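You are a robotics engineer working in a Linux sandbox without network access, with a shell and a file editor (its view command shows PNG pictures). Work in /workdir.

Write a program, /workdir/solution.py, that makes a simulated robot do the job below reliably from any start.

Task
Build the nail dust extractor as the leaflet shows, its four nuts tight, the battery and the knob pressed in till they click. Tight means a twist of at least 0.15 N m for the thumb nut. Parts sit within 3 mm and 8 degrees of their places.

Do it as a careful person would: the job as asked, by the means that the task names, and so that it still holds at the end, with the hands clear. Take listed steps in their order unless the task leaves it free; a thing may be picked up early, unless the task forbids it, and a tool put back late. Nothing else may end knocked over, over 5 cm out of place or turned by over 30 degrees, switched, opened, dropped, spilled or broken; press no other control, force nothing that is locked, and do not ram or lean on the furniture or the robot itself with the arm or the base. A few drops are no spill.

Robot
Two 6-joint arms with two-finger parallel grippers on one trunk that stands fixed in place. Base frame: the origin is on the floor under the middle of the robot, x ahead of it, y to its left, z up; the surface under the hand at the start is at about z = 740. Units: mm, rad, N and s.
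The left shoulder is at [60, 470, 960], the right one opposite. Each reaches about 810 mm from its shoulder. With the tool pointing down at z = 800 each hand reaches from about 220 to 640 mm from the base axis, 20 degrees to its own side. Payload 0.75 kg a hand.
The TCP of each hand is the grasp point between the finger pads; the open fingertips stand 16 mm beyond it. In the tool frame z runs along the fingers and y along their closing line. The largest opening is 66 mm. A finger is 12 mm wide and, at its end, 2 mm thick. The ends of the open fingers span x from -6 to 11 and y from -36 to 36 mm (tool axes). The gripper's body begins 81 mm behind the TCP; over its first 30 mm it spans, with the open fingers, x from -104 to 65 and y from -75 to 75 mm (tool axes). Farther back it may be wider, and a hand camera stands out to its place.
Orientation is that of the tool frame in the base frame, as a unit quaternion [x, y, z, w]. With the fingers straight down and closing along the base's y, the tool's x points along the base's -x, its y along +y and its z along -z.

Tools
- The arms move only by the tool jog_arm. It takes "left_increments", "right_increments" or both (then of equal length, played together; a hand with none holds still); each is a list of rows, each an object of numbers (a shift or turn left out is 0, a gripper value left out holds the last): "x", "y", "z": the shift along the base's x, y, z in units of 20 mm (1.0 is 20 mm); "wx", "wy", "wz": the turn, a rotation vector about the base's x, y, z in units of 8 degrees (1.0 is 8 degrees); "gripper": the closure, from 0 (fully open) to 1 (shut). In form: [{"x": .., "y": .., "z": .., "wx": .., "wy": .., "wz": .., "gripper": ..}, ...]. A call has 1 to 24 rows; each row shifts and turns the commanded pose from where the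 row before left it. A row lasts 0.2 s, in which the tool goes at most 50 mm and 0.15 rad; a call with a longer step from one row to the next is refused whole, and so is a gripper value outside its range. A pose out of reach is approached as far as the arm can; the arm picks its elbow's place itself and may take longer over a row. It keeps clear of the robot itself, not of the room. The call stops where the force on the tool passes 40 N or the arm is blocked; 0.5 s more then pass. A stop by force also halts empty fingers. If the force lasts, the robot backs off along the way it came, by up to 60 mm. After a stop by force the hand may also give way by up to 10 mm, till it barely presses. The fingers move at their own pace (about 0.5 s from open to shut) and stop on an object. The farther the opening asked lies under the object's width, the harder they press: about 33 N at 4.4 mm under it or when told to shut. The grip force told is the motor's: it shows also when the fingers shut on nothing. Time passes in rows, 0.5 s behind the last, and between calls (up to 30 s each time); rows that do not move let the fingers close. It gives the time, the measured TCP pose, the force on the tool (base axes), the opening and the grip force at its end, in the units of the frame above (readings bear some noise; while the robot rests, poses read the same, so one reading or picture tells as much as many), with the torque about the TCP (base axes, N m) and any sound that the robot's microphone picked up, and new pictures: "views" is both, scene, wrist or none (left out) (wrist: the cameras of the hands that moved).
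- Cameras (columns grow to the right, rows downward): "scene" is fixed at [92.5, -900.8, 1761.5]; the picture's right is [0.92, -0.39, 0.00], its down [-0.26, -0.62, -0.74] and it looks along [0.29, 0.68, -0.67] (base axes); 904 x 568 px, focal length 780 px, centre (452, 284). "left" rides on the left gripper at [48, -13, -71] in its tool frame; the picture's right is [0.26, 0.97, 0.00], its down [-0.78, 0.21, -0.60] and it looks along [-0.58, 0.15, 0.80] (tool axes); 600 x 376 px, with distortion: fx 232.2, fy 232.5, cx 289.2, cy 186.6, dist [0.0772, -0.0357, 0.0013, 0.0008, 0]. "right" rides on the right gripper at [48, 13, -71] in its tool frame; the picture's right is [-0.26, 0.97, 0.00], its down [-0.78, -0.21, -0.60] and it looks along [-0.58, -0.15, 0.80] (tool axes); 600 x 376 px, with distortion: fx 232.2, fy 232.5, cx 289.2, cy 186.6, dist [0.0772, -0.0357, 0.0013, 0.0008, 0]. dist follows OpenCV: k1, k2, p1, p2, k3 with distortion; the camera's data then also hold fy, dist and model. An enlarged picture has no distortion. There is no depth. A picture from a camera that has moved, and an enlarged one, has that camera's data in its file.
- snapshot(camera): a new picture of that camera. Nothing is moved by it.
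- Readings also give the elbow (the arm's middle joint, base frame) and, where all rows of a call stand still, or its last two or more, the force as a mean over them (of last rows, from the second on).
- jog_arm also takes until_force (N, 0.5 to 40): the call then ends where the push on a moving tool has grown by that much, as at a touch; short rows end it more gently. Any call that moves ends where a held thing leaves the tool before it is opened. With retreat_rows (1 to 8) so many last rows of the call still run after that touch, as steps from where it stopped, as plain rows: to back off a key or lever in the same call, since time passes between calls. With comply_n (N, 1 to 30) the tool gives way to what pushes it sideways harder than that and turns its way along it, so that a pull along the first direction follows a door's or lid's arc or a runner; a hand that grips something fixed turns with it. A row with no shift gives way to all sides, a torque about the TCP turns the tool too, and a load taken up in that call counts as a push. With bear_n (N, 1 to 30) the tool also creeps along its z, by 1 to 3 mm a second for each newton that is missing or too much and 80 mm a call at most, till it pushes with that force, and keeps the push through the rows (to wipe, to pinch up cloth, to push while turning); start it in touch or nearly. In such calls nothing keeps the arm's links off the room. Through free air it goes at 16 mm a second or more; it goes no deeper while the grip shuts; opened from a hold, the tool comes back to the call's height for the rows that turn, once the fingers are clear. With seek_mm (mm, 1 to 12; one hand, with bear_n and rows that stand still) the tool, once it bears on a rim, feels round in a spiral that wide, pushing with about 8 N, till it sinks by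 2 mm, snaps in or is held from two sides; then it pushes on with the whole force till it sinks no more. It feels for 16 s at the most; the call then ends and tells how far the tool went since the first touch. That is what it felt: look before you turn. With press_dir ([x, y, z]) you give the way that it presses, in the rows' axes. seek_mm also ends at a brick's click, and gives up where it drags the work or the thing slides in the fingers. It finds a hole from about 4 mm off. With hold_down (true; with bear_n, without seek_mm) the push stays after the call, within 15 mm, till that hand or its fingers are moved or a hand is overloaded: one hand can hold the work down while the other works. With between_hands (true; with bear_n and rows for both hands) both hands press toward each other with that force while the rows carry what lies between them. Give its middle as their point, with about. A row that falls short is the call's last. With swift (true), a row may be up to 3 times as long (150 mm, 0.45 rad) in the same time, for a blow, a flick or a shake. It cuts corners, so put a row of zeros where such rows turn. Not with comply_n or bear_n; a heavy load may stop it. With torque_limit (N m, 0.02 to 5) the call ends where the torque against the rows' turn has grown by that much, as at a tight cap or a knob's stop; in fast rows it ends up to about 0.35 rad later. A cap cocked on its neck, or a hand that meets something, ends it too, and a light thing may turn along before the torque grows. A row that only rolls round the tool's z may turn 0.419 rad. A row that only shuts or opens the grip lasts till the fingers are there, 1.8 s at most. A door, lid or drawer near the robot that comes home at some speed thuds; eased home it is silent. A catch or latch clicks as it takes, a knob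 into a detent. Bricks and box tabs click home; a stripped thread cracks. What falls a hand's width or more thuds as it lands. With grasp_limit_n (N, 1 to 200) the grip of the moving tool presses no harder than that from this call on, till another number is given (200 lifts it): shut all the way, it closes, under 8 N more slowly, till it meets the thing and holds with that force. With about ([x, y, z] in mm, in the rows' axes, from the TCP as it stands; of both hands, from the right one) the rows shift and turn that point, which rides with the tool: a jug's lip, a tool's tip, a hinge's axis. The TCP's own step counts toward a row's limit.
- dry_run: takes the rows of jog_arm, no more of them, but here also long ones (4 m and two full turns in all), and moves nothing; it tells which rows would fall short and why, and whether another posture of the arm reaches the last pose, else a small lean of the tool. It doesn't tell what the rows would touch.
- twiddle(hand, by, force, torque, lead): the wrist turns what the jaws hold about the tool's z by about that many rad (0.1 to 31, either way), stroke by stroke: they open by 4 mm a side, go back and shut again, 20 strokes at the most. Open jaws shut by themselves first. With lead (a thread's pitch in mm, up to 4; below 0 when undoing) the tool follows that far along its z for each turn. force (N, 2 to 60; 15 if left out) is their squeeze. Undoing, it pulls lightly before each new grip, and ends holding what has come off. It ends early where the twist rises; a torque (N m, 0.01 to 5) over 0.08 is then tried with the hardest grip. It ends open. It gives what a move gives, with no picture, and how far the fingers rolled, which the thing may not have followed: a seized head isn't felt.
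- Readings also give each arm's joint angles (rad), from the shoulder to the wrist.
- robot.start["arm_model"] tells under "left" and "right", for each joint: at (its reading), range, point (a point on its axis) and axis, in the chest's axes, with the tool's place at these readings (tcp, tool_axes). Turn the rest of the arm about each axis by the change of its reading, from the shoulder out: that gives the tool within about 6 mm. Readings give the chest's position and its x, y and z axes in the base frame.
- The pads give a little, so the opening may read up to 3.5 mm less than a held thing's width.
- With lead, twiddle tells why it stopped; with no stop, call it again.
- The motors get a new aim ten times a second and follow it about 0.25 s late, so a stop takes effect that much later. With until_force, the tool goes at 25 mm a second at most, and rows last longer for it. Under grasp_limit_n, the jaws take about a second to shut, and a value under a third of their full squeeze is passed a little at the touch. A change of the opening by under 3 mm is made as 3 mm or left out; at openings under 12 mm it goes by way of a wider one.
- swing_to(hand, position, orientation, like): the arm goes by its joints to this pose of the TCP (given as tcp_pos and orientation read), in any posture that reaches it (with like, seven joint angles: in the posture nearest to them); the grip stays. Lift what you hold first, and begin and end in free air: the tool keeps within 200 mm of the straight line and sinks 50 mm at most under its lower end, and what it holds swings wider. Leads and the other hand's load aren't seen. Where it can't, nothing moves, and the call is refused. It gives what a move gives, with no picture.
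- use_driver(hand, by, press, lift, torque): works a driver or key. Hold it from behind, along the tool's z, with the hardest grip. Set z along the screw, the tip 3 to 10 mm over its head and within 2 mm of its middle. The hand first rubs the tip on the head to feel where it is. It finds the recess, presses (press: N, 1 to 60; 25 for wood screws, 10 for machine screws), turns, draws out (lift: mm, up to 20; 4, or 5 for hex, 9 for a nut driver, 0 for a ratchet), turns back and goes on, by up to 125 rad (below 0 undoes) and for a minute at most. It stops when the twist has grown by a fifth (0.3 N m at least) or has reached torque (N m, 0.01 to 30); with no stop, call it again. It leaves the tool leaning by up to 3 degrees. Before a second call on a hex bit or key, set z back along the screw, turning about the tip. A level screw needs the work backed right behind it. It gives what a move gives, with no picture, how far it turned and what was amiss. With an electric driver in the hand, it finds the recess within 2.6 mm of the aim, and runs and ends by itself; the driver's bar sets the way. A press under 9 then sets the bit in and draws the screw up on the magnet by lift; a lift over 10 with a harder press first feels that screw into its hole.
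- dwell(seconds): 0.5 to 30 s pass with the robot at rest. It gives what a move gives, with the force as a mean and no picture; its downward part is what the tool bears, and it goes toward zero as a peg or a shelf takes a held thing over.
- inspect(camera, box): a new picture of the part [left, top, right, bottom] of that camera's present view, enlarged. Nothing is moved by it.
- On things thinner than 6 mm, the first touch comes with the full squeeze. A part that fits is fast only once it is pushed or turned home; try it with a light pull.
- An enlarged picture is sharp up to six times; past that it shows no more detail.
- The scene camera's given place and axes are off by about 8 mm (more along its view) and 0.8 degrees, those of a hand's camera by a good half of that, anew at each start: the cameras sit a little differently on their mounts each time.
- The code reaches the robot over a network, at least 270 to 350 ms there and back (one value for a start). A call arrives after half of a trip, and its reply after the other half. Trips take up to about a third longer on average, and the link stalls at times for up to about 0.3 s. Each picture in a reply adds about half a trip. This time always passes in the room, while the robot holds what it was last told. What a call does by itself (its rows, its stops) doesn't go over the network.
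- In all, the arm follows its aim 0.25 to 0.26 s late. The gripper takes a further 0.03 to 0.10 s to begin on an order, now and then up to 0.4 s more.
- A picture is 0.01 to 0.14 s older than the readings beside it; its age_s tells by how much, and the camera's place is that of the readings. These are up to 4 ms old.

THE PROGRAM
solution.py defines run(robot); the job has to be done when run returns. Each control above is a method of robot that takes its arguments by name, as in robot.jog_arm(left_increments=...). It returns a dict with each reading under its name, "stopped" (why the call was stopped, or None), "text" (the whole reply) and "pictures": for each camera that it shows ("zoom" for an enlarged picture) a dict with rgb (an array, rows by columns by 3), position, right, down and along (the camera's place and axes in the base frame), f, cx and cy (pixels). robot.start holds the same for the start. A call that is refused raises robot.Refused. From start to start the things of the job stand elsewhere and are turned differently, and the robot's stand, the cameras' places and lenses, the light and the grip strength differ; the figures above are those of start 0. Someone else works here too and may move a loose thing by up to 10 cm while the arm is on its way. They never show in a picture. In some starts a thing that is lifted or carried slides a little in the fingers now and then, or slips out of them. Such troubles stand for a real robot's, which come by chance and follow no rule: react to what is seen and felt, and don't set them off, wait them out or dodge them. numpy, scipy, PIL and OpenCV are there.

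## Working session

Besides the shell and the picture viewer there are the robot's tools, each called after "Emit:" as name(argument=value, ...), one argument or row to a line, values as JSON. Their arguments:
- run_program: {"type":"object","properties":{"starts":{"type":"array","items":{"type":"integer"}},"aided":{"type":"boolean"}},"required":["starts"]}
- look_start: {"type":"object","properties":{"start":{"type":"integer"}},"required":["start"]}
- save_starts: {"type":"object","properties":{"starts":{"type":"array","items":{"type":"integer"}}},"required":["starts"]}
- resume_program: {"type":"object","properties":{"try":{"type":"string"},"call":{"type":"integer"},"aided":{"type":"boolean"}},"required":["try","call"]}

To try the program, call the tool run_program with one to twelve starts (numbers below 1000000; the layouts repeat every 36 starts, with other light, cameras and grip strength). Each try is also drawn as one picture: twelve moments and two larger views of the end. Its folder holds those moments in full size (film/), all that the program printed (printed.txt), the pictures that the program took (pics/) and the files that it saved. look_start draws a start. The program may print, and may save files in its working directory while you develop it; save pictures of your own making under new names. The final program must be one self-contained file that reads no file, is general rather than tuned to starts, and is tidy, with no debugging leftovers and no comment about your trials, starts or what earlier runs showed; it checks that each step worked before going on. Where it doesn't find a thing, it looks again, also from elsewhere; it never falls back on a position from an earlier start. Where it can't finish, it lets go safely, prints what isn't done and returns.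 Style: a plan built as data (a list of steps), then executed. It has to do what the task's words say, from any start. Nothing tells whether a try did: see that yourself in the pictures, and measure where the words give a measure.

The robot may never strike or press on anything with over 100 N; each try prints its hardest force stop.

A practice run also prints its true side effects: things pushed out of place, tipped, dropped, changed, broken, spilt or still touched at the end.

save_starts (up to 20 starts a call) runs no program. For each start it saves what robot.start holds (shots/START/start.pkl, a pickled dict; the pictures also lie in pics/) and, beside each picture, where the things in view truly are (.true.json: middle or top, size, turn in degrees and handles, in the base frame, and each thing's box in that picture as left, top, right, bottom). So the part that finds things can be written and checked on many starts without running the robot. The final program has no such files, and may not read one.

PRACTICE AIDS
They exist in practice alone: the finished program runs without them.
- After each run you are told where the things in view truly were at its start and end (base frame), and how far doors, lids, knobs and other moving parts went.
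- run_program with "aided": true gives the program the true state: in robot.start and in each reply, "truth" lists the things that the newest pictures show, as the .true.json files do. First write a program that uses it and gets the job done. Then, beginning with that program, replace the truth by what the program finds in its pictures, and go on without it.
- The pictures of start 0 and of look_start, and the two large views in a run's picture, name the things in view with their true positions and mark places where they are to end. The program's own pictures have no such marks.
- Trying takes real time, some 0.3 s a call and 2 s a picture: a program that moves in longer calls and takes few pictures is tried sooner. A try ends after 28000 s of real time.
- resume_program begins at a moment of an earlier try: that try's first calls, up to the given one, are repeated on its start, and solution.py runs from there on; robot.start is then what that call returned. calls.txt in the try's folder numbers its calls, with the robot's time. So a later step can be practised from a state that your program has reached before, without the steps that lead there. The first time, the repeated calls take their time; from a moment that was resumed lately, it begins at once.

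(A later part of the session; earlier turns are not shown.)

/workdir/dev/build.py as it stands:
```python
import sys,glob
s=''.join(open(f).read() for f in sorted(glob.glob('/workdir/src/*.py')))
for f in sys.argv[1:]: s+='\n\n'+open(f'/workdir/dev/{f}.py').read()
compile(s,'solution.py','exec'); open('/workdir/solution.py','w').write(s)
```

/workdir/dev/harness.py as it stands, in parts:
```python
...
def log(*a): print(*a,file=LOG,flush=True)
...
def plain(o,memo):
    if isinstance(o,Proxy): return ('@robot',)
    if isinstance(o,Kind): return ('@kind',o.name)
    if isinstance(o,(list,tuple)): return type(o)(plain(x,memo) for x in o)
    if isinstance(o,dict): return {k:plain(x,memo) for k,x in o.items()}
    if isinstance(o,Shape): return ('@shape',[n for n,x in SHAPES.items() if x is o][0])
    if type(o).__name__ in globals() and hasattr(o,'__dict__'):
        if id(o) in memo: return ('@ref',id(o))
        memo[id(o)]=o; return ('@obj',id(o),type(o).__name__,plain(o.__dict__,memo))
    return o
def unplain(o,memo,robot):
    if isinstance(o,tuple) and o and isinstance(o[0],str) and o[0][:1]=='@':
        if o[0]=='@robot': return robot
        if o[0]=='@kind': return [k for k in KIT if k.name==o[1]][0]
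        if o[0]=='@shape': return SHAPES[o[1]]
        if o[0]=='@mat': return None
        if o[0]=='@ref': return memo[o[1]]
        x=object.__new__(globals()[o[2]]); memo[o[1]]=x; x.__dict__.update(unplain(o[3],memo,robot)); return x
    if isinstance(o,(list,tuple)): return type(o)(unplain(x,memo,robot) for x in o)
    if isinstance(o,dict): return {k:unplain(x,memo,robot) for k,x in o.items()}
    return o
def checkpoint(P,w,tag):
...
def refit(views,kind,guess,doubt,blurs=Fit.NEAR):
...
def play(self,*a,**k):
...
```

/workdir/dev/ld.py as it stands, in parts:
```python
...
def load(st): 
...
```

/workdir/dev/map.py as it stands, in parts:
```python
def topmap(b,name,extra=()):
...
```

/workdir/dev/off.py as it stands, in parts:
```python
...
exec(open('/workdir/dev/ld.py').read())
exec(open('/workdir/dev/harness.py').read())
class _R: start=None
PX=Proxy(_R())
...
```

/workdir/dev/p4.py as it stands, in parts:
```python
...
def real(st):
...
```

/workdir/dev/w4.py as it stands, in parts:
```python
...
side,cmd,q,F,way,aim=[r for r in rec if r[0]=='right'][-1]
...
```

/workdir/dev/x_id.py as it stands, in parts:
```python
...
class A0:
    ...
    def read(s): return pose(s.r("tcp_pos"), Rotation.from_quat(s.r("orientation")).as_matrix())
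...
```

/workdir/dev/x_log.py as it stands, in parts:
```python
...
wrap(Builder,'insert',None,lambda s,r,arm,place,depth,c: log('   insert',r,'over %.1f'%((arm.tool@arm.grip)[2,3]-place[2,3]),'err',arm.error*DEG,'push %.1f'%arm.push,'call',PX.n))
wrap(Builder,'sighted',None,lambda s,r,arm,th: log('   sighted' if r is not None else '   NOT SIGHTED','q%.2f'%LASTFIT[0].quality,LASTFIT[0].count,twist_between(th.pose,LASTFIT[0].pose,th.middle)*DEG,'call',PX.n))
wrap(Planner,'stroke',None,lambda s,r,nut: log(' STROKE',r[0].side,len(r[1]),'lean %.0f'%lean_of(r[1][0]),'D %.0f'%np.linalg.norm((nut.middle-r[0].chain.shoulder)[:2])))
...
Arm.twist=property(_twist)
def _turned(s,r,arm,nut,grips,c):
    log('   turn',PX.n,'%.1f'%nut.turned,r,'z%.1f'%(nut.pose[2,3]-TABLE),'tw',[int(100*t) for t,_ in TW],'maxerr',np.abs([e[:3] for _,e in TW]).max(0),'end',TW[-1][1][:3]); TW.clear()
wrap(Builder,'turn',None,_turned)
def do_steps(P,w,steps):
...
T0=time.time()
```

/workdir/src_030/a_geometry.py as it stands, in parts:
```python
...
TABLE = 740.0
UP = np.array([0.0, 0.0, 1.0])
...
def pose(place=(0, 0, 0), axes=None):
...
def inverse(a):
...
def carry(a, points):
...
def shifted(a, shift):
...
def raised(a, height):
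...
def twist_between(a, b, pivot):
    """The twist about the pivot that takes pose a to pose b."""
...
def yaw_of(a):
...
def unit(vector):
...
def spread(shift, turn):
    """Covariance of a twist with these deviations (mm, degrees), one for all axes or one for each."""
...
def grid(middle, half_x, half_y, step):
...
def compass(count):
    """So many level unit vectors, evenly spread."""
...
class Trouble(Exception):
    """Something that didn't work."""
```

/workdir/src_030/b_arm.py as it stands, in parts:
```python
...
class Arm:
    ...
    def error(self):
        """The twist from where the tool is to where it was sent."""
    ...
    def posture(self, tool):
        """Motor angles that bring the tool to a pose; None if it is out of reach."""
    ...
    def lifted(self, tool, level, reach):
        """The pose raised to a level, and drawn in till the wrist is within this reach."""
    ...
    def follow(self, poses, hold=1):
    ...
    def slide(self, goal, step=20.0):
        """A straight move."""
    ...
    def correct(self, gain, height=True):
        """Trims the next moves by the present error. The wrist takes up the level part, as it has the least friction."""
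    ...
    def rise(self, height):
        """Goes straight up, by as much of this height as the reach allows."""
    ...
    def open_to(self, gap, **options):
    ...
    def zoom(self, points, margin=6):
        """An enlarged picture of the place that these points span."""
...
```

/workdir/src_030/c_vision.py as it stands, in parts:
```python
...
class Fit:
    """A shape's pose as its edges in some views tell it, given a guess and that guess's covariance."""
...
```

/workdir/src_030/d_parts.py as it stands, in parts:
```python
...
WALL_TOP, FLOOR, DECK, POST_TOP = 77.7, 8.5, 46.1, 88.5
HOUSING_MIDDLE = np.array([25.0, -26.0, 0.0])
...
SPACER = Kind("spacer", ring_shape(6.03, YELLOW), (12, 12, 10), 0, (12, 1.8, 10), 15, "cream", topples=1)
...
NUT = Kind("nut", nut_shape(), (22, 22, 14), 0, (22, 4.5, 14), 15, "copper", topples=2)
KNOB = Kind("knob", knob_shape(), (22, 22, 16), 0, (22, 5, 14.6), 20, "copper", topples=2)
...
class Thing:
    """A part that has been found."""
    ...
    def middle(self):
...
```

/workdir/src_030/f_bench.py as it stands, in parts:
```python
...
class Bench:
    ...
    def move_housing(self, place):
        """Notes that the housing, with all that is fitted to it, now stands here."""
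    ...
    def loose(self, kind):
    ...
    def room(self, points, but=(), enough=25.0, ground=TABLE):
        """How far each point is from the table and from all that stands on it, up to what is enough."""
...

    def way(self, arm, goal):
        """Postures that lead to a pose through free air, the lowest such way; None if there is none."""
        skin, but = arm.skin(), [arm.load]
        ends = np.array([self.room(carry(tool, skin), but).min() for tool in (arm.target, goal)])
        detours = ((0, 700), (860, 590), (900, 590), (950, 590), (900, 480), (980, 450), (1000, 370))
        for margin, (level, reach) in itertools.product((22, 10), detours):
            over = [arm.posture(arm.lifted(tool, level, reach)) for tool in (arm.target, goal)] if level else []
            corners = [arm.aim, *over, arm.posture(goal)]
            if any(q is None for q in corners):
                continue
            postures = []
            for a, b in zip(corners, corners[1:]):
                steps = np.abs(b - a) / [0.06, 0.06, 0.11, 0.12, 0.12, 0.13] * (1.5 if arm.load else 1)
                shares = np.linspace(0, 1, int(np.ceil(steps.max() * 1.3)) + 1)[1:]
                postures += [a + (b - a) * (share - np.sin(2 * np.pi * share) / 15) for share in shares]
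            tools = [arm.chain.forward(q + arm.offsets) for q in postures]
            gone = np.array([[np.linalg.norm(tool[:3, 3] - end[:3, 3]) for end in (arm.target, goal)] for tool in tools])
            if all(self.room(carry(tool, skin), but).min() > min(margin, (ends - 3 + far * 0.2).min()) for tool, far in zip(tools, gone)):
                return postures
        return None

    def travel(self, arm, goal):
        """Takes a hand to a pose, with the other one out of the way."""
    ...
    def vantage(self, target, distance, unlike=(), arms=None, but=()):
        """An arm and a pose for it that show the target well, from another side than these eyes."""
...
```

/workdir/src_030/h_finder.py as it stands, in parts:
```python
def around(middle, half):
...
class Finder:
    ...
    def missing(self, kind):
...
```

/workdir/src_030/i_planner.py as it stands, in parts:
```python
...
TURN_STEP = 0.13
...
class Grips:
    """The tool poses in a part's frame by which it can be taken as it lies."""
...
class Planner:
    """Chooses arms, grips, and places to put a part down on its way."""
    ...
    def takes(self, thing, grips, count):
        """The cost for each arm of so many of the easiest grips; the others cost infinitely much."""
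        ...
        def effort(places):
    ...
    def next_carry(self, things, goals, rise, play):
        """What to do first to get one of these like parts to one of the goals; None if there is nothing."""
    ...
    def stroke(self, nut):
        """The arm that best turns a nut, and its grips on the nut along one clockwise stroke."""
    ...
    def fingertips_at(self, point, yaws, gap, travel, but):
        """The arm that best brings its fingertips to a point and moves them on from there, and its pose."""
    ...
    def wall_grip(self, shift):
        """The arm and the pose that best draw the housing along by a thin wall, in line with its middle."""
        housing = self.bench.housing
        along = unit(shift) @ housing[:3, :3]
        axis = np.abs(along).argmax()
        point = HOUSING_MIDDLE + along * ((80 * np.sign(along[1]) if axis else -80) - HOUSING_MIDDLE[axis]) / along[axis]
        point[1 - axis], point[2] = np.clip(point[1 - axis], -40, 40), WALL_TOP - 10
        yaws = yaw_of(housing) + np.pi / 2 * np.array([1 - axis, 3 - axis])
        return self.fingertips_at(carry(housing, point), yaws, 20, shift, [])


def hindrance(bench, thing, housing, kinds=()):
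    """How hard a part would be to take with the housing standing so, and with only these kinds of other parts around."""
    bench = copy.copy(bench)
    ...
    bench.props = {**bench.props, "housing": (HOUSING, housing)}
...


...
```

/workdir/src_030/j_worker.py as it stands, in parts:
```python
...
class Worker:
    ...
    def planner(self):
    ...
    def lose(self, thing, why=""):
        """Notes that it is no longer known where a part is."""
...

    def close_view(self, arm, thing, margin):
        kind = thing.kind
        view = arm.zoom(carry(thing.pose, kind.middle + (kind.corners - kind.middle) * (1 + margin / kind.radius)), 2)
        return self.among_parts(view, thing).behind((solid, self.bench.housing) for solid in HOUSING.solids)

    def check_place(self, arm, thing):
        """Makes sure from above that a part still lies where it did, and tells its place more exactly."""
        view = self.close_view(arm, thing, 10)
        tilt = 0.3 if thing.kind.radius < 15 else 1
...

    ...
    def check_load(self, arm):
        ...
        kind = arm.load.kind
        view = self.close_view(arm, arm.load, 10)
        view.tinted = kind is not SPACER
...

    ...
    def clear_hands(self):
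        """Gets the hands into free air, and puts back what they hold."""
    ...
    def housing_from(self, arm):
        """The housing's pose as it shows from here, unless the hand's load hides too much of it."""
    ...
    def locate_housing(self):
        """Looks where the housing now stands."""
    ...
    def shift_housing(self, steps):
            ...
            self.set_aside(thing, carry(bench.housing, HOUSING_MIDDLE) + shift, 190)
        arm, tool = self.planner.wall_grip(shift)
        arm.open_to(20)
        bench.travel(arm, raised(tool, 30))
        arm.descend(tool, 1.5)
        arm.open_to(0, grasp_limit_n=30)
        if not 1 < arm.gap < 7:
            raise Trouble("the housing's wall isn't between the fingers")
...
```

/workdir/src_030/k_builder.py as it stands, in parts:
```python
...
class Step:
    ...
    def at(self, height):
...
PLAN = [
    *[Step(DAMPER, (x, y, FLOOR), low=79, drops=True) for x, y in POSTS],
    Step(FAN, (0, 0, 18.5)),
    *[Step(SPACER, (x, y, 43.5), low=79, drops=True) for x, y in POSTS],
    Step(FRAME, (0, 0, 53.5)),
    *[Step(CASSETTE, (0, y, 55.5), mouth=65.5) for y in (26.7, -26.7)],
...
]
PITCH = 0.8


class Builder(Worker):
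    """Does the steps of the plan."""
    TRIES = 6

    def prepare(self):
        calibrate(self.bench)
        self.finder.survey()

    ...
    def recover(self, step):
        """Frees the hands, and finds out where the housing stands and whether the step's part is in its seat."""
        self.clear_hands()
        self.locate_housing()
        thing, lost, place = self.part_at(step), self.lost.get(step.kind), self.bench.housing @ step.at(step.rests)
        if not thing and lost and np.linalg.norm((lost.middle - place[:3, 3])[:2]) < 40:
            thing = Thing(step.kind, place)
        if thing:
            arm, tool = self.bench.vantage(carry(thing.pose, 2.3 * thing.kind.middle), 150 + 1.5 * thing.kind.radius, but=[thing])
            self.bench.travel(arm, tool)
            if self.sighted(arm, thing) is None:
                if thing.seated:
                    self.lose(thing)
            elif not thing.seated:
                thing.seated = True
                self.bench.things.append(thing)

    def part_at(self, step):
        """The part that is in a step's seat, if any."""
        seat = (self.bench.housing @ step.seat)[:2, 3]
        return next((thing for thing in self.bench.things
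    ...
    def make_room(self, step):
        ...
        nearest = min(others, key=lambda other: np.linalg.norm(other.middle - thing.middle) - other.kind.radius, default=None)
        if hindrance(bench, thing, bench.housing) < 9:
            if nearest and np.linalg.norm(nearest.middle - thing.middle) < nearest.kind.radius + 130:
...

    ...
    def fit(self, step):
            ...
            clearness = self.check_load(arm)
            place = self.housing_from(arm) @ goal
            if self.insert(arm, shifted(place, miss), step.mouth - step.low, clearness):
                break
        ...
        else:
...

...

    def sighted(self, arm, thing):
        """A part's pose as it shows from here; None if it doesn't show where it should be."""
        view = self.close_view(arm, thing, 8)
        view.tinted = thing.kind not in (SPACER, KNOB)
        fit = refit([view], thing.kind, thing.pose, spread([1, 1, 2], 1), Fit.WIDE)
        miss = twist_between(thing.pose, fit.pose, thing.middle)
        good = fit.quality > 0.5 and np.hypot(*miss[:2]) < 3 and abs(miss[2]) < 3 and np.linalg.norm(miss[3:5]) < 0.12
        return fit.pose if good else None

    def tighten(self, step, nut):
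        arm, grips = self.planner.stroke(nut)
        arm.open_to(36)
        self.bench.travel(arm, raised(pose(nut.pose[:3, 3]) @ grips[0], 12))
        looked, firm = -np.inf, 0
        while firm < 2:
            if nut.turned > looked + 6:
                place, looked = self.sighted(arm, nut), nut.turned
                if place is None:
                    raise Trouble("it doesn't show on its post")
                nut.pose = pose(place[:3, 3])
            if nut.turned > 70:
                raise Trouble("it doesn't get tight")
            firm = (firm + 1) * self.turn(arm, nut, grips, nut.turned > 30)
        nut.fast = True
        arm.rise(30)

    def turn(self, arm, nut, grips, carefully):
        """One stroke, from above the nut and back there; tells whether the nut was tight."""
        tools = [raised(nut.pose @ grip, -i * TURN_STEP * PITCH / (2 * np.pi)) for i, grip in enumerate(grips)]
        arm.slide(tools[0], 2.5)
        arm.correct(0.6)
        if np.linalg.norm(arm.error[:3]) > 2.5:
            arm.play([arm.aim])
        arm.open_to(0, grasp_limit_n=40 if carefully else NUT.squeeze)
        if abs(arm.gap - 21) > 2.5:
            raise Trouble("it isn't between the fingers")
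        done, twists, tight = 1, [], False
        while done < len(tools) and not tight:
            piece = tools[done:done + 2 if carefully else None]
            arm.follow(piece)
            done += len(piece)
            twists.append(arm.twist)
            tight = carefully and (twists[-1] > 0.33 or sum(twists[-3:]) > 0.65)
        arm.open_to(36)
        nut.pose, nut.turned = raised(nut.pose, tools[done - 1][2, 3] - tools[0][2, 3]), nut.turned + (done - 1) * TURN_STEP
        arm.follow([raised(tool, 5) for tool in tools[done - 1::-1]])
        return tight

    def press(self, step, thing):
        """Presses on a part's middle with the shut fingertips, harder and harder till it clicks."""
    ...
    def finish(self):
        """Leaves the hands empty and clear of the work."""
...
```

View /workdir/runs/030_start15/film.png

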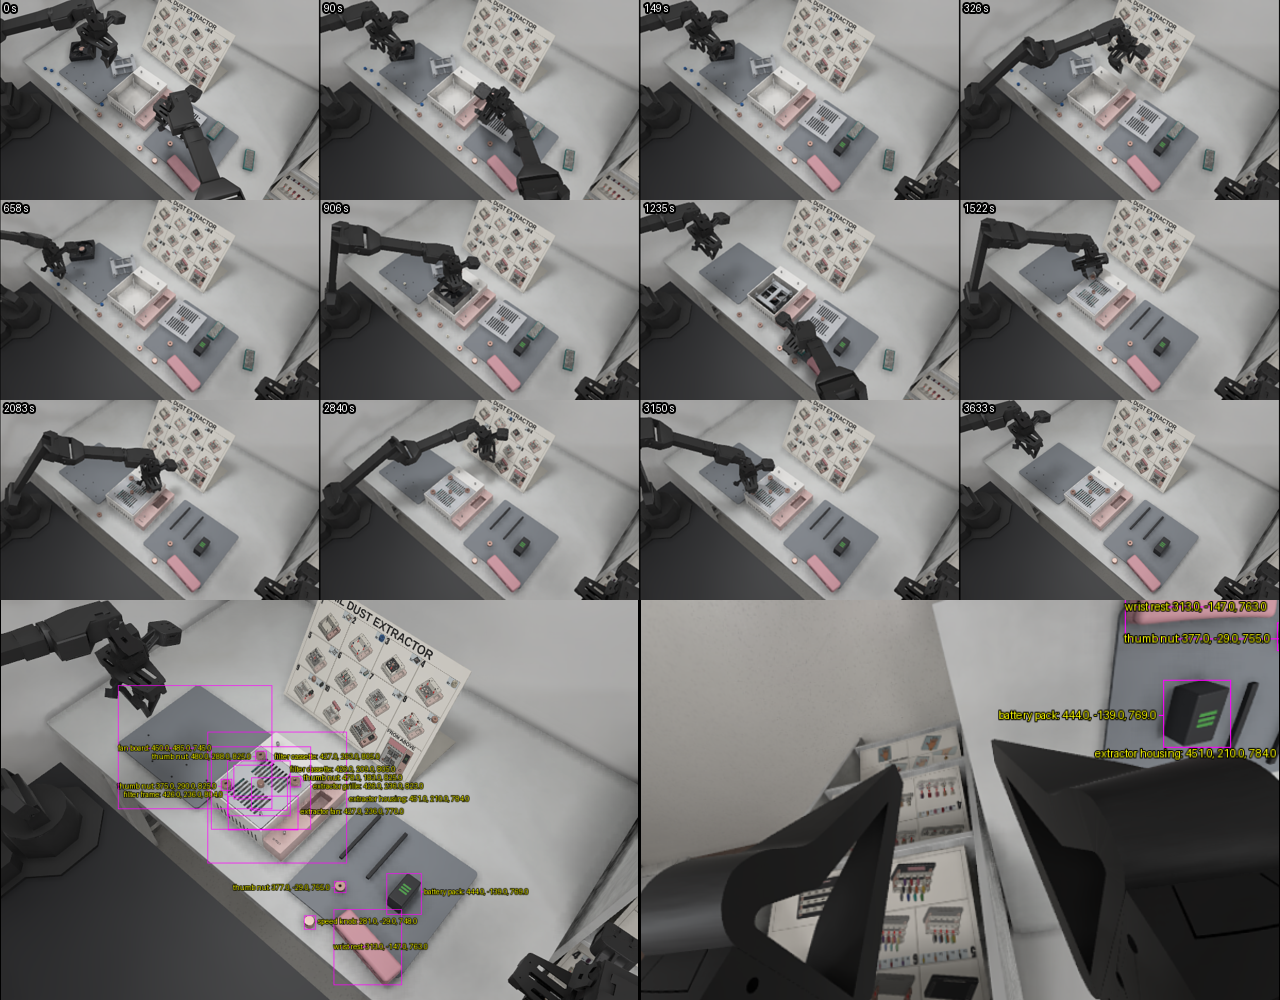

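```bash
cd /workdir && python - <<'EOF'
import re
def sub(f,a,b):
    s=open(f).read(); assert s.count(a)==1,(f,a,s.count(a)); open(f,'w').write(s.replace(a,b))
sub('src/f_bench.py','''    def way(self, arm, goal):
        """Postures that lead to a pose through free air, the lowest such way; None if there is none."""
        skin, but = arm.skin(), [arm.load]
        ends = np.array([self.room(carry(tool, skin), but).min() for tool in (arm.target, goal)])
        detours = ((0, 700), (860, 590), (900, 590), (950, 590), (900, 480), (980, 450), (1000, 370))
        for margin, (level, reach) in itertools.product((22, 10), detours):
            over = [arm.posture(arm.lifted(tool, level, reach)) for tool in (arm.target, goal)] if level else []
            corners''','''    def detours(self, arm, goal):
        """Postures to pass on the way to a pose: none, then ever higher and nearer ones, then some to the side."""
        yield []
        for aside, (level, reach) in itertools.product((0, 60, -60, 130, -130), (
                (860, 590), (900, 590), (950, 590), (900, 480), (980, 450), (1000, 370))):
            yield [arm.posture(arm.lifted(shifted(tool, [0, aside, 0]), level, reach)) for tool in (arm.target, goal)]

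    def way(self, arm, goal):
        """Postures that lead to a pose through free air, the lowest such way; None if there is none."""
        skin, but = arm.skin(), [arm.load]
        ends = np.array([self.room(carry(tool, skin), but).min() for tool in (arm.target, goal)])
        for margin, over in itertools.product((22, 10), self.detours(arm, goal)):
            corners''')
sub('src/k_builder.py','''        self.clear_hands()
        self.locate_housing()
        thing, lost, place = self.part_at(step), self.lost.get(step.kind), self.bench.housing @ step.at(step.rests)
        if not thing and lost and np.linalg.norm((lost.middle - place[:3, 3])[:2]) < 40:
            thing = Thing(step.kind, place)
        if thing:
            arm, tool = self.bench.vantage(carry(thing.pose, 2.3 * thing.kind.middle), 150 + 1.5 * thing.kind.radius, but=[thing])
            self.bench.travel(arm, tool)
            if self.sighted(arm, thing) is None:
                if thing.seated:
                    self.lose(thing)
            elif not thing.seated:
                thing.seated = True
                self.bench.things.append(thing)
''','''        self.clear_hands()
        self.locate_housing()
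        thing = self.part_at(step)
        if thing and not self.shows_seated(thing):
            self.lose(thing)
        elif not thing and self.delivered is step and self.finder.missing(step.kind):
            for height in {step.rests, step.seat[2, 3]}:
                thing = Thing(step.kind, self.bench.housing @ step.at(height))
                if self.shows_seated(thing):
                    thing.seated = True
                    return self.bench.things.append(thing)

    def shows_seated(self, thing):
        """Looks at a part from where it shows best."""
        arm, tool = self.bench.vantage(carry(thing.pose, 2.3 * thing.kind.middle), 150 + 1.5 * thing.kind.radius, but=[thing])
        self.bench.travel(arm, tool)
        return self.sighted(arm, thing) is not None
''')
sub('src/k_builder.py','''    TRIES = 6

''','''    TRIES = 6
    delivered = None  # the last step whose part has been over its seat

''')
sub('src/k_builder.py','''            place = self.housing_from(arm) @ goal
''','''            place, self.delivered = self.housing_from(arm) @ goal, step
''')
sub('src/k_builder.py','''        if self.sighted(arm, thing) is None:
            raise self.lose(thing, "doesn't show in its seat")''','''        if self.sighted(arm, thing) is None and not self.shows_seated(thing):
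            raise self.lose(thing, "doesn't show in its seat")''')
s=open('src/k_builder.py').read()
a=s.index('    def tighten('); b=s.index('    def press(')
s=s[:a]+'''    def tighten(self, step, nut):
        """Runs a nut down stroke by stroke, till it has stood up to a firm twist from two grips running."""
        arm, grips = self.planner.stroke(nut)
        seen, looked, firm = copy.copy(nut), -np.inf, 0
        arm.open_to(36)
        self.bench.travel(arm, raised(pose(nut.pose[:3, 3]) @ grips[0], 12))
        while firm < 2:
            carefully = nut.turned > 30
            if carefully or nut.turned > looked + 6:
                seen.pose, looked = self.sighted(arm, nut, seen.pose), nut.turned
                if seen.pose is None:
                    raise Trouble("it doesn't show on its post")
            if nut.turned > 70:
                raise Trouble("it doesn't get tight")
            tools = [pose(seen.pose[:3, 3] - i * TURN_STEP * PITCH / (2 * np.pi) * UP) @ grip for i, grip in enumerate(grips)]
            done, tight = self.turn(arm, tools, 2 - firm if carefully else 0)
            seen.pose = raised(seen.pose, tools[done][2, 3] - tools[0][2, 3])
            nut.pose[2, 3], nut.turned, firm = seen.pose[2, 3], nut.turned + done * TURN_STEP, (firm + 1) * tight
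        nut.fast = True
        arm.rise(30)

    def turn(self, arm, tools, proofs):
        """One stroke through these poses, which ends at so many firm twists, if any are asked for.

        Tells how far it got, and whether it ended so.
        """
        arm.slide(tools[0], 2.5)
        arm.correct(0.6)
        if np.linalg.norm(arm.error[:3]) > 2.5:
            arm.play([arm.aim])
        arm.open_to(0, grasp_limit_n=40 if proofs else NUT.squeeze)
        if abs(arm.gap - 21) > 2.5:
            raise Trouble("it isn't between the fingers")
        done, twists, tight = 0, [], False
        while done < len(tools) - 1 and not tight:
            piece = tools[done + 1:done + 3 if proofs else None]
            arm.follow(piece)
            done += len(piece)
            twists.append(arm.twist)
            tight = 0 < proofs <= sum(twist > FIRM_TWIST for twist in twists) + (twists[-1] > 1.5 * FIRM_TWIST)
        arm.open_to(36)
        arm.follow([raised(tool, 5) for tool in tools[done::-1]])
        return done, tight

'''+s[b:]
s=s.replace('seen, looked, firm = copy.copy(nut), -np.inf, 0','place, looked, firm = nut.pose, -np.inf, 0').replace('seen.pose','place')
s=s.replace("nut.pose[2, 3], nut.turned, firm = place[2, 3], nut.turned + done * TURN_STEP, (firm + 1) * tight","nut.pose = raised(nut.pose, place[2, 3] - nut.pose[2, 3])\n            nut.turned, firm = nut.turned + done * TURN_STEP, (firm + 1) * tight")
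s=s.replace('''    def sighted(self, arm, thing):
        """A part's pose as it shows from here; None if it doesn't show where it should be."""
        view = self.close_view(arm, thing, 8)
        view.tinted = thing.kind not in (SPACER, KNOB)
        fit = refit([view], thing.kind, thing.pose, spread([1, 1, 2], 1), Fit.WIDE)
        miss = twist_between(thing.pose, fit.pose, thing.middle)
''','''    def sighted(self, arm, thing, place):
        """A part's pose as it shows from here; None if it doesn't show at this place."""
        view = self.close_view(arm, thing, place, 8)
        view.tinted = thing.kind not in (SPACER, KNOB)
        fit = refit([view], thing.kind, place, spread([1, 1, 2], 1), Fit.WIDE)
        miss = twist_between(place, fit.pose, carry(place, thing.kind.middle))
''').replace('self.sighted(arm, thing)','self.sighted(arm, thing, thing.pose)')
s=s.replace('PITCH = 0.8\n','PITCH = 0.8\nFIRM_TWIST = 0.22  # N m: what the task asks for, and the wrist\'s own friction on top\n')
s=s.replace("place, looked = self.sighted(arm, nut, place), nut.turned","place, looked = self.sighted(arm, nut, pose(place[:3, 3])), nut.turned")
open('src/k_builder.py','w').write(s)
sub('src/j_worker.py','''    def close_view(self, arm, thing, margin):
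        kind = thing.kind
        view = arm.zoom(carry(thing.pose, kind.middle''','''    def close_view(self, arm, thing, place, margin):
        kind = thing.kind
        view = arm.zoom(carry(place, kind.middle''')
sub('src/j_worker.py','self.close_view(arm, thing, 10)','self.close_view(arm, thing, thing.pose, 10)')
sub('src/j_worker.py','self.close_view(arm, arm.load, 10)','self.close_view(arm, arm.load, arm.load.pose, 10)')
sub('dev/harness.py',"return {k:plain(x,memo) for k,x in o.items()}","return {plain(k,memo):plain(x,memo) for k,x in o.items()}")
sub('dev/harness.py',"return {k:unplain(x,memo,robot) for k,x in o.items()}","return {unplain(k,memo,robot):unplain(x,memo,robot) for k,x in o.items()}")
sub('dev/harness.py',"    if isinstance(o,Kind): return","    if isinstance(o,Step): return ('@step',PLAN.index(o))\n    if isinstance(o,Kind): return")
sub('dev/harness.py',"        if o[0]=='@kind'","        if o[0]=='@step': return PLAN[o[1]]\n        if o[0]=='@kind'")
sub('dev/x_log.py',"lambda s,r,arm,th: log('   sighted'","lambda s,r,arm,th,pl: log('   sighted'")
sub('dev/x_log.py',"twist_between(th.pose,LASTFIT[0].pose,th.middle)","twist_between(pl,LASTFIT[0].pose,th.middle)")
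sub('dev/x_log.py',"""def _turned(s,r,arm,nut,grips,c):
    log('   turn',PX.n,'%.1f'%nut.turned,r,'z%.1f'%(nut.pose[2,3]-TABLE),""","""def _turned(s,r,arm,tools,c):
    log('   turn',PX.n,r,'z%.1f'%(tools[0][2,3]-TABLE),""")
EOF
python dev/w4.py | sed -n 11,11p; cat dev/p2.py; cat > dev/map2.py <<'EOF'
exec(open('/workdir/dev/p4.py').read().rsplit("if __name__",1)[0]); exec(open('/workdir/dev/map.py').read())
cv2.imwrite('/workdir/out/map.png',np.vstack([topmap(real(int(s)),s) for s in sys.argv[1:]]))
EOF
python dev/map2.py 26 10
```

```text
23.64844650712007 True
exec(open('/workdir/dev/ld.py').read())
import json,time
NAMES={'fan damper':DAMPER,'frame spacer':SPACER,'extractor fan':FAN,'filter frame':FRAME,'filter cassette':CASSETTE,'extractor grille':GRILLE,'wrist rest':REST,'thumb nut':NUT}
def world(st):
    class R: start=pickle.load(open(f'/workdir/shots/{st}/start.pkl','rb'))
    T={}
    for f in glob.glob(f'/workdir/shots/{st}/pics/*.true.json'):
        for t in json.load(open(f))['things']: T[(t['name'],tuple(t['centre']))]=t
    b=Bench(R)
    for t in T.values():
        c=np.array(t['centre'],float)
        if 'housing' in t['name']: b.lay_out(flat([c[0],c[1],740],np.radians(t['yaw']+90))@pose((-25,26,0)))
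        elif t['name'] in NAMES:
            k=NAMES[t['name']]; S=k.stances[1] if t['tilt']==90 else np.eye(4); z=c[2]-carry(S,k.middle)[2]
            b.things.append(Thing(k,flat([c[0],c[1],z],np.radians(t['yaw']+(0 if k is REST else 90)))@S))
    b.props['leaflet']=PROPS['leaflet'][0],pose(b.middle+[235,0,0])
    return b
def lean(T): return round(np.degrees(np.arccos(-T[2,2].clip(-1,1))))
def trial(b,verbose=True):
    out=[]; fake=b.middle*[0,0,1]+[300,0,60]
    for s in PLAN:
        if getattr(s,'action','fit')!='fit': continue
        k=s.kind; goal=b.housing@s.at(s.low); rise=max(s.mouth+22,POST_TOP+15)-s.low
        cand=[t for t in b.things if t.kind is k and not t.seated]; txt=k.name[0]
        if not cand: b.things.append(Thing(k,b.housing@s.seat)); b.things[-1].seated=True; continue
        for hop in range(4):
            how=Planner(b).next_carry(cand,k.alike(goal),rise,s.play)
            if not how: txt+='FAIL%s'%(cand[0].middle-b.middle*[1,1,0])[:2].round(); th=cand[0]; break
            th=how.thing; txt+='%s%d/%d'%(how.arm.side[0].upper(),lean(th.pose@how.grip),lean(how.goal@how.grip)); txt+='*'*int(how.span>how.width); th.pose=how.goal if how.stop is None else how.stop
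            if how.stop is None: break
            txt+='>'
        th.pose=b.housing@s.seat; th.seated=True
        if verbose or '>' in txt or 'FAIL' in txt or how.cost>3.5: out.append(txt)
    return out
if __name__=='__main__':
  for st in map(int,sys.argv[1:]):
    b=world(st); t0=time.time(); out=trial(b,False)
    print(st,b.middle[:2].round(),' '.join(out),'%.0fs'%(time.time()-t0),flush=True)
```

View /workdir/out/map.png

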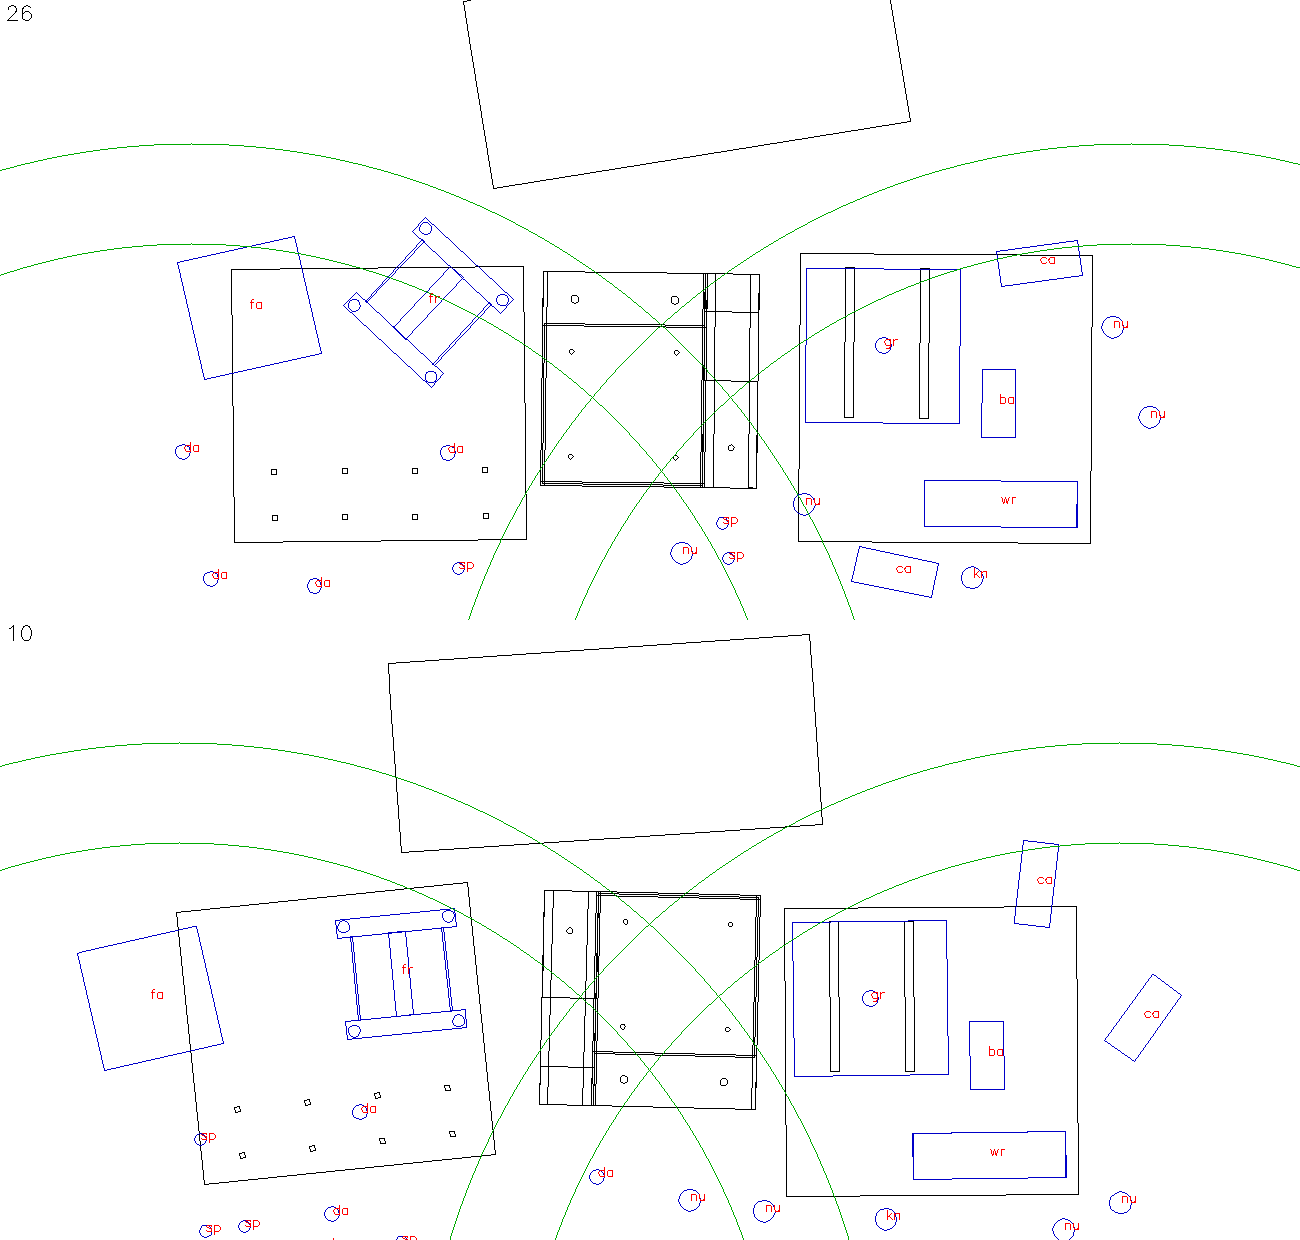

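```bash
cd /workdir && python - <<'EOF'
s=open('src/i_planner.py').read()
a=s.index('def hindrance(')
s=s[:a]+'''def imagined(bench, shift, things):
    """A bench to think things through on, with the housing shifted and only these parts."""
    bench = copy.copy(bench)
    bench.props, bench.things = dict(bench.props), [copy.copy(thing) for thing in things]
    bench.move_housing(shifted(bench.housing, shift))
    return bench


def hindrance(bench, thing, shift=0 * UP, kinds=()):
    """How hard a part would be to take with the housing shifted, and with only these kinds of other parts around."""
    others = [other for other in bench.things if other is not thing and other.kind in kinds and not other.seated]
    bench = imagined(bench, shift, [thing, *others])
    return min(9, Planner(bench).takes(bench.things[0], Grips(thing.kind, thing.pose, skew=True), 12).min())


def dead_ends(bench, steps, shift, in_the_way):
    """For how many of these steps' large parts there would be no way to the seat, with the housing shifted."""
    bench, count = imagined(bench, shift, [thing for thing in bench.things if thing not in in_the_way or thing.kind.turns]), 0
    for step in steps:
        things, how = bench.loose(step.kind), None
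        if things and step.kind.turns:
            for _ in range(3):
                how = step.next_carry(Planner(bench))
                if not how or how.stop is None:
                    break
                how.thing.pose = how.stop
            count += not how or how.stop is not None or how.cost > 8
        for thing in [how.thing] if how else things[:1]:
            thing.pose, thing.seated = bench.housing @ step.seat, True
    return count


def housing_shift(bench, steps):
    """The move towards the robot that best frees the parts behind the housing and brings these steps' seats within reach.

    It comes with the parts that are in its way.
    """
    def gap(thing, shift):
        skin = carry(inverse(bench.housing) @ pose(-shift) @ thing.pose, thing.kind.skin)
        return np.abs(skin - HOUSING_MIDDLE)[:, :2].max(1).min() - 108

    def option(shift):
        housing = shifted(bench.housing, shift)
        in_the_way = [thing for thing in near if gap(thing, shift) < min(35, gap(thing, 0 * UP) - 8)]
        efforts = [step.effort(bench, housing) for step in steps]
        efforts += [hindrance(bench, thing, shift, kinds[kinds.index(thing.kind):]) for thing in near
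                    if thing.middle[0] > bench.middle[0] and thing.kind in kinds]
        cost = shift.any() + np.linalg.norm(shift) / 60 + 0.6 * len(in_the_way) + np.maximum(np.subtract(efforts, 2), 0).sum()
        return cost, shift, in_the_way

    def has_room(shift):
        foot = carry(bench.housing, grid(HOUSING_MIDDLE + 3 * UP, 108, 108, 6)) + shift
        return foot[:, 0].mean() > bench.middle[0] - 102 and bench.room(foot, ["housing", *bench.things], 8, 0).min() > 5

    kinds = [step.kind for step in steps]
    near = [thing for thing in bench.things if not thing.seated and gap(thing, 0 * UP) < 140]
    options, best = [option(0 * UP)], (np.inf,)
    if options[0][0] < 1.4 and not dead_ends(bench, steps, *options[0][1:]):
        return options[0][1:]
    for length in range(25, 101, 15):
        options += sorted(map(option, filter(has_room, length * compass(30)[13:18])), key=lambda option: option[0])[:1]
    for _, shift, in_the_way in sorted(options, key=lambda option: option[0]):
        best = min(best, (dead_ends(bench, steps, shift, in_the_way), shift, in_the_way), key=lambda option: option[0])
        if not best[0]:
            break
    return best[1:]
'''
open('src/i_planner.py','w').write(s)
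s=open('src/k_builder.py').read()
s=s.replace('hindrance(bench, thing, bench.housing) < 9','hindrance(bench, thing) < 9')
open('src/k_builder.py','w').write(s)
EOF
(python dev/p9.py 26 0 1 3 5 7 15 > out/p9a.txt 2>&1 &  python dev/p9.py 10 16 19 22 25 27 28 > out/p9b.txt 2>&1; wait); cat out/p9a.txt out/p9b.txt
```

```text
26 [523.  12.] shift [-55.   0.   0.] ['nut', 'spacer', 'spacer'] 11s wall left 5 cR35/35 wR40/40 5s
0 [509. 161.] shift [0. 0. 0.] [] 7s cR19/24*>L25/25 cR0/0>L25/25 gL50/50>L0/0 bR3/0>L20/20 7s
1 [468.  -2.] shift [-23. -10.   0.] ['grille', 'nut', 'spacer'] 8s NOASIDE[ 508.5 -226.1  763.1] wall right 0  3s
3 [460.  54.] shift [-25.   0.   0.] ['nut', 'spacer', 'spacer'] 10s wall left 0 cR25/25>L20/20 wR0/0>L20/20 9s
5 [510.  48.] shift [0. 0. 0.] [] 22s cR30/30>L30/30 cR35/35 wR0/0>L35/35 24s
7 [459.  -1.] shift [-24.   5.   0.] ['nut'] 9s wall left 0 dL15/17>L40/24>L5/5 6s
15 [464. 206.] shift [0. 0. 0.] [] 4s cR10/10>L0/0 cR0/0>L0/0 bR1/0>L0/0 7s
Traceback (most recent call last):
  File "/workdir/dev/p9.py", line 9, in <module>
    arm,T=Planner(b).wall_grip(sh); txt+=' wall %s %d'%(arm.side,lean(T)); b.move_housing(shifted(b.housing,sh))
          ~~~~~~~~~~~~~~~~~~~~^^^^
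  File "/workdir/src/i_planner.py", line 315, in wall_grip
    return self.fingertips_at(carry(housing, point), yaws, 20, shift, [])
           ~~~~~~~~~~~~~~~~~~^^^^^^^^^^^^^^^^^^^^^^^^^^^^^^^^^^^^^^^^^^^^
  File "/workdir/src/i_planner.py", line 305, in fingertips_at
    raise Trouble("no fingertips get to %.0f, %.0f" % tuple(point[:2]))
Trouble: no fingertips get to 606, -47
```

```bash
cd /workdir && python - <<'EOF'
def sub(f,a,b):
    s=open(f).read(); assert s.count(a)==1,(f,a,s.count(a)); open(f,'w').write(s.replace(a,b))
sub('src/i_planner.py','''        """The arm and the pose that best draw the housing along by a thin wall, in line with its middle."""
        housing = self.bench.housing
        along = unit(shift) @ housing[:3, :3]
        axis = np.abs(along).argmax()
        point = HOUSING_MIDDLE + along * ((80 * np.sign(along[1]) if axis else -80) - HOUSING_MIDDLE[axis]) / along[axis]
        point[1 - axis], point[2] = np.clip(point[1 - axis], -40, 40), WALL_TOP - 10
        yaws = yaw_of(housing) + np.pi / 2 * np.array([1 - axis, 3 - axis])
        return self.fingertips_at(carry(housing, point), yaws, 20, shift, [])
''','''        """The arm and the pose that best draw the housing along by a wall, in line with its middle, and that wall's thickness."""
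        housing = self.bench.housing
        along = unit(shift) @ housing[:3, :3]
        axis = np.abs(along).argmax()
        wall, thickness = (105, 54) if axis == 0 and along[0] > 0 else (80 * np.sign(along[axis]), 3.7)
        point = HOUSING_MIDDLE + along * (wall - HOUSING_MIDDLE[axis]) / along[axis]
        point[1 - axis], point[2] = np.clip(point[1 - axis], -32, 32), WALL_TOP - 10
        yaws = yaw_of(housing) + np.pi / 2 * np.array([1 - axis, 3 - axis])
        return *self.fingertips_at(carry(housing, point), yaws, thickness + 12, shift, []), thickness
''')
sub('src/j_worker.py','''        arm, tool = self.planner.wall_grip(shift)
        arm.open_to(20)''','''        arm, tool, thickness = self.planner.wall_grip(shift)
        arm.open_to(thickness + 12)''')
sub('src/j_worker.py','''        if not 1 < arm.gap < 7:''','''        if abs(arm.gap - thickness + 0.5) > 2.7:''')
sub('src/j_worker.py','''        arm.open_to(20)
        arm.rise(30)''','''        arm.open_to(thickness + 12)
        arm.rise(30)''')
sub('src/i_planner.py','''        cost = shift.any() + np.linalg.norm(shift) / 60 + 0.6 * len(in_the_way) + np.maximum(np.subtract(efforts, 2), 0).sum()
        return cost, shift, in_the_way''','''        cost = shift.any() + np.linalg.norm(shift) / 60 + sum(0.5 + (thing.kind.radius / 35) ** 3 for thing in in_the_way)
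        return cost + np.maximum(np.subtract(efforts, 2), 0).sum(), shift, in_the_way''')
sub('dev/p9.py','arm,T=','arm,T,_=')
EOF
(python dev/p9.py 10 1 19 22 > out/p9a.txt 2>&1 &  python dev/p9.py 16 25 27 28 > out/p9b.txt 2>&1; wait); cat out/p9a.txt out/p9b.txt
```

```text
10 [502.  -0.] shift [-23.  10.   0.] [] 19s wall left 5 dL10/10>R20/20 sL15/15>R20/20 kR10/10>L15/15 bR0/0>L35/35 17s
1 [468.  -2.] shift [-24.  -5.   0.] ['nut', 'damper', 'spacer'] 7s wall right 0  3s
19 [512.  49.] shift [0. 0. 0.] [] 17s cR0/0>L20/20 cR0/0>L20/20 wR6/0>L35/35 18s
22 [466.  98.] shift [0. 0. 0.] [] 13s cR33/33*>L15/15 cR15/15>L15/15 gR35/35 wR0/0>L10/10 14s
16 [502.  42.] shift [-70.   0.   0.] ['damper', 'damper', 'spacer'] 6s wall left 0 cR26/35 wR40/40 7s
25 [491.   0.] shift [-100.    0.    0.] ['nut', 'spacer'] 6s wall right 0 dL45/45>L0/0 cR14/14*>R0/0 3s
27 [478.  -4.] shift [-64.  28.   0.] ['nut', 'nut', 'nut'] 5s wall left 0  5s
28 [507. 151.] shift [0. 0. 0.] [] 7s cR12/12*>L5/5 cR0/0>L5/5 gL50/50>L0/0 bR0/0>L20/20 wR0/0>L15/15 8s
```

```bash
cd /workdir && cat > dev/x_full.py <<'EOF'
def main(P):
    w=Builder(P); w.prepare(); checkpoint(P,w,'00'); TRACE[0]=1
    log('housing',w.bench.housing[:3,3],np.degrees(yaw_of(w.bench.housing)),'props',len(w.bench.props),'things',len(w.bench.things))
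    failed=[]
    for part in (range(13),[13],[14],[15],[16],[17],[18],[19]):
        if failed and failed[0]==0 and part[0]<17: continue
        try: do_steps(P,w,part)
        except Exception:
            log(traceback.format_exc()); failed.append(part[0]); w.bench.__dict__.pop('real',None)
            try: w.clear_hands()
            except Trouble: pass
    print('FAILED %s'%failed if failed else 'DONE')
    w.finish(); log('END real %.0f cpu %.0f'%(time.time()-T0,time.process_time()))
EOF
cp -r src src_031 && python dev/build.py harness x_log x_full
```

```text
(no output)
```

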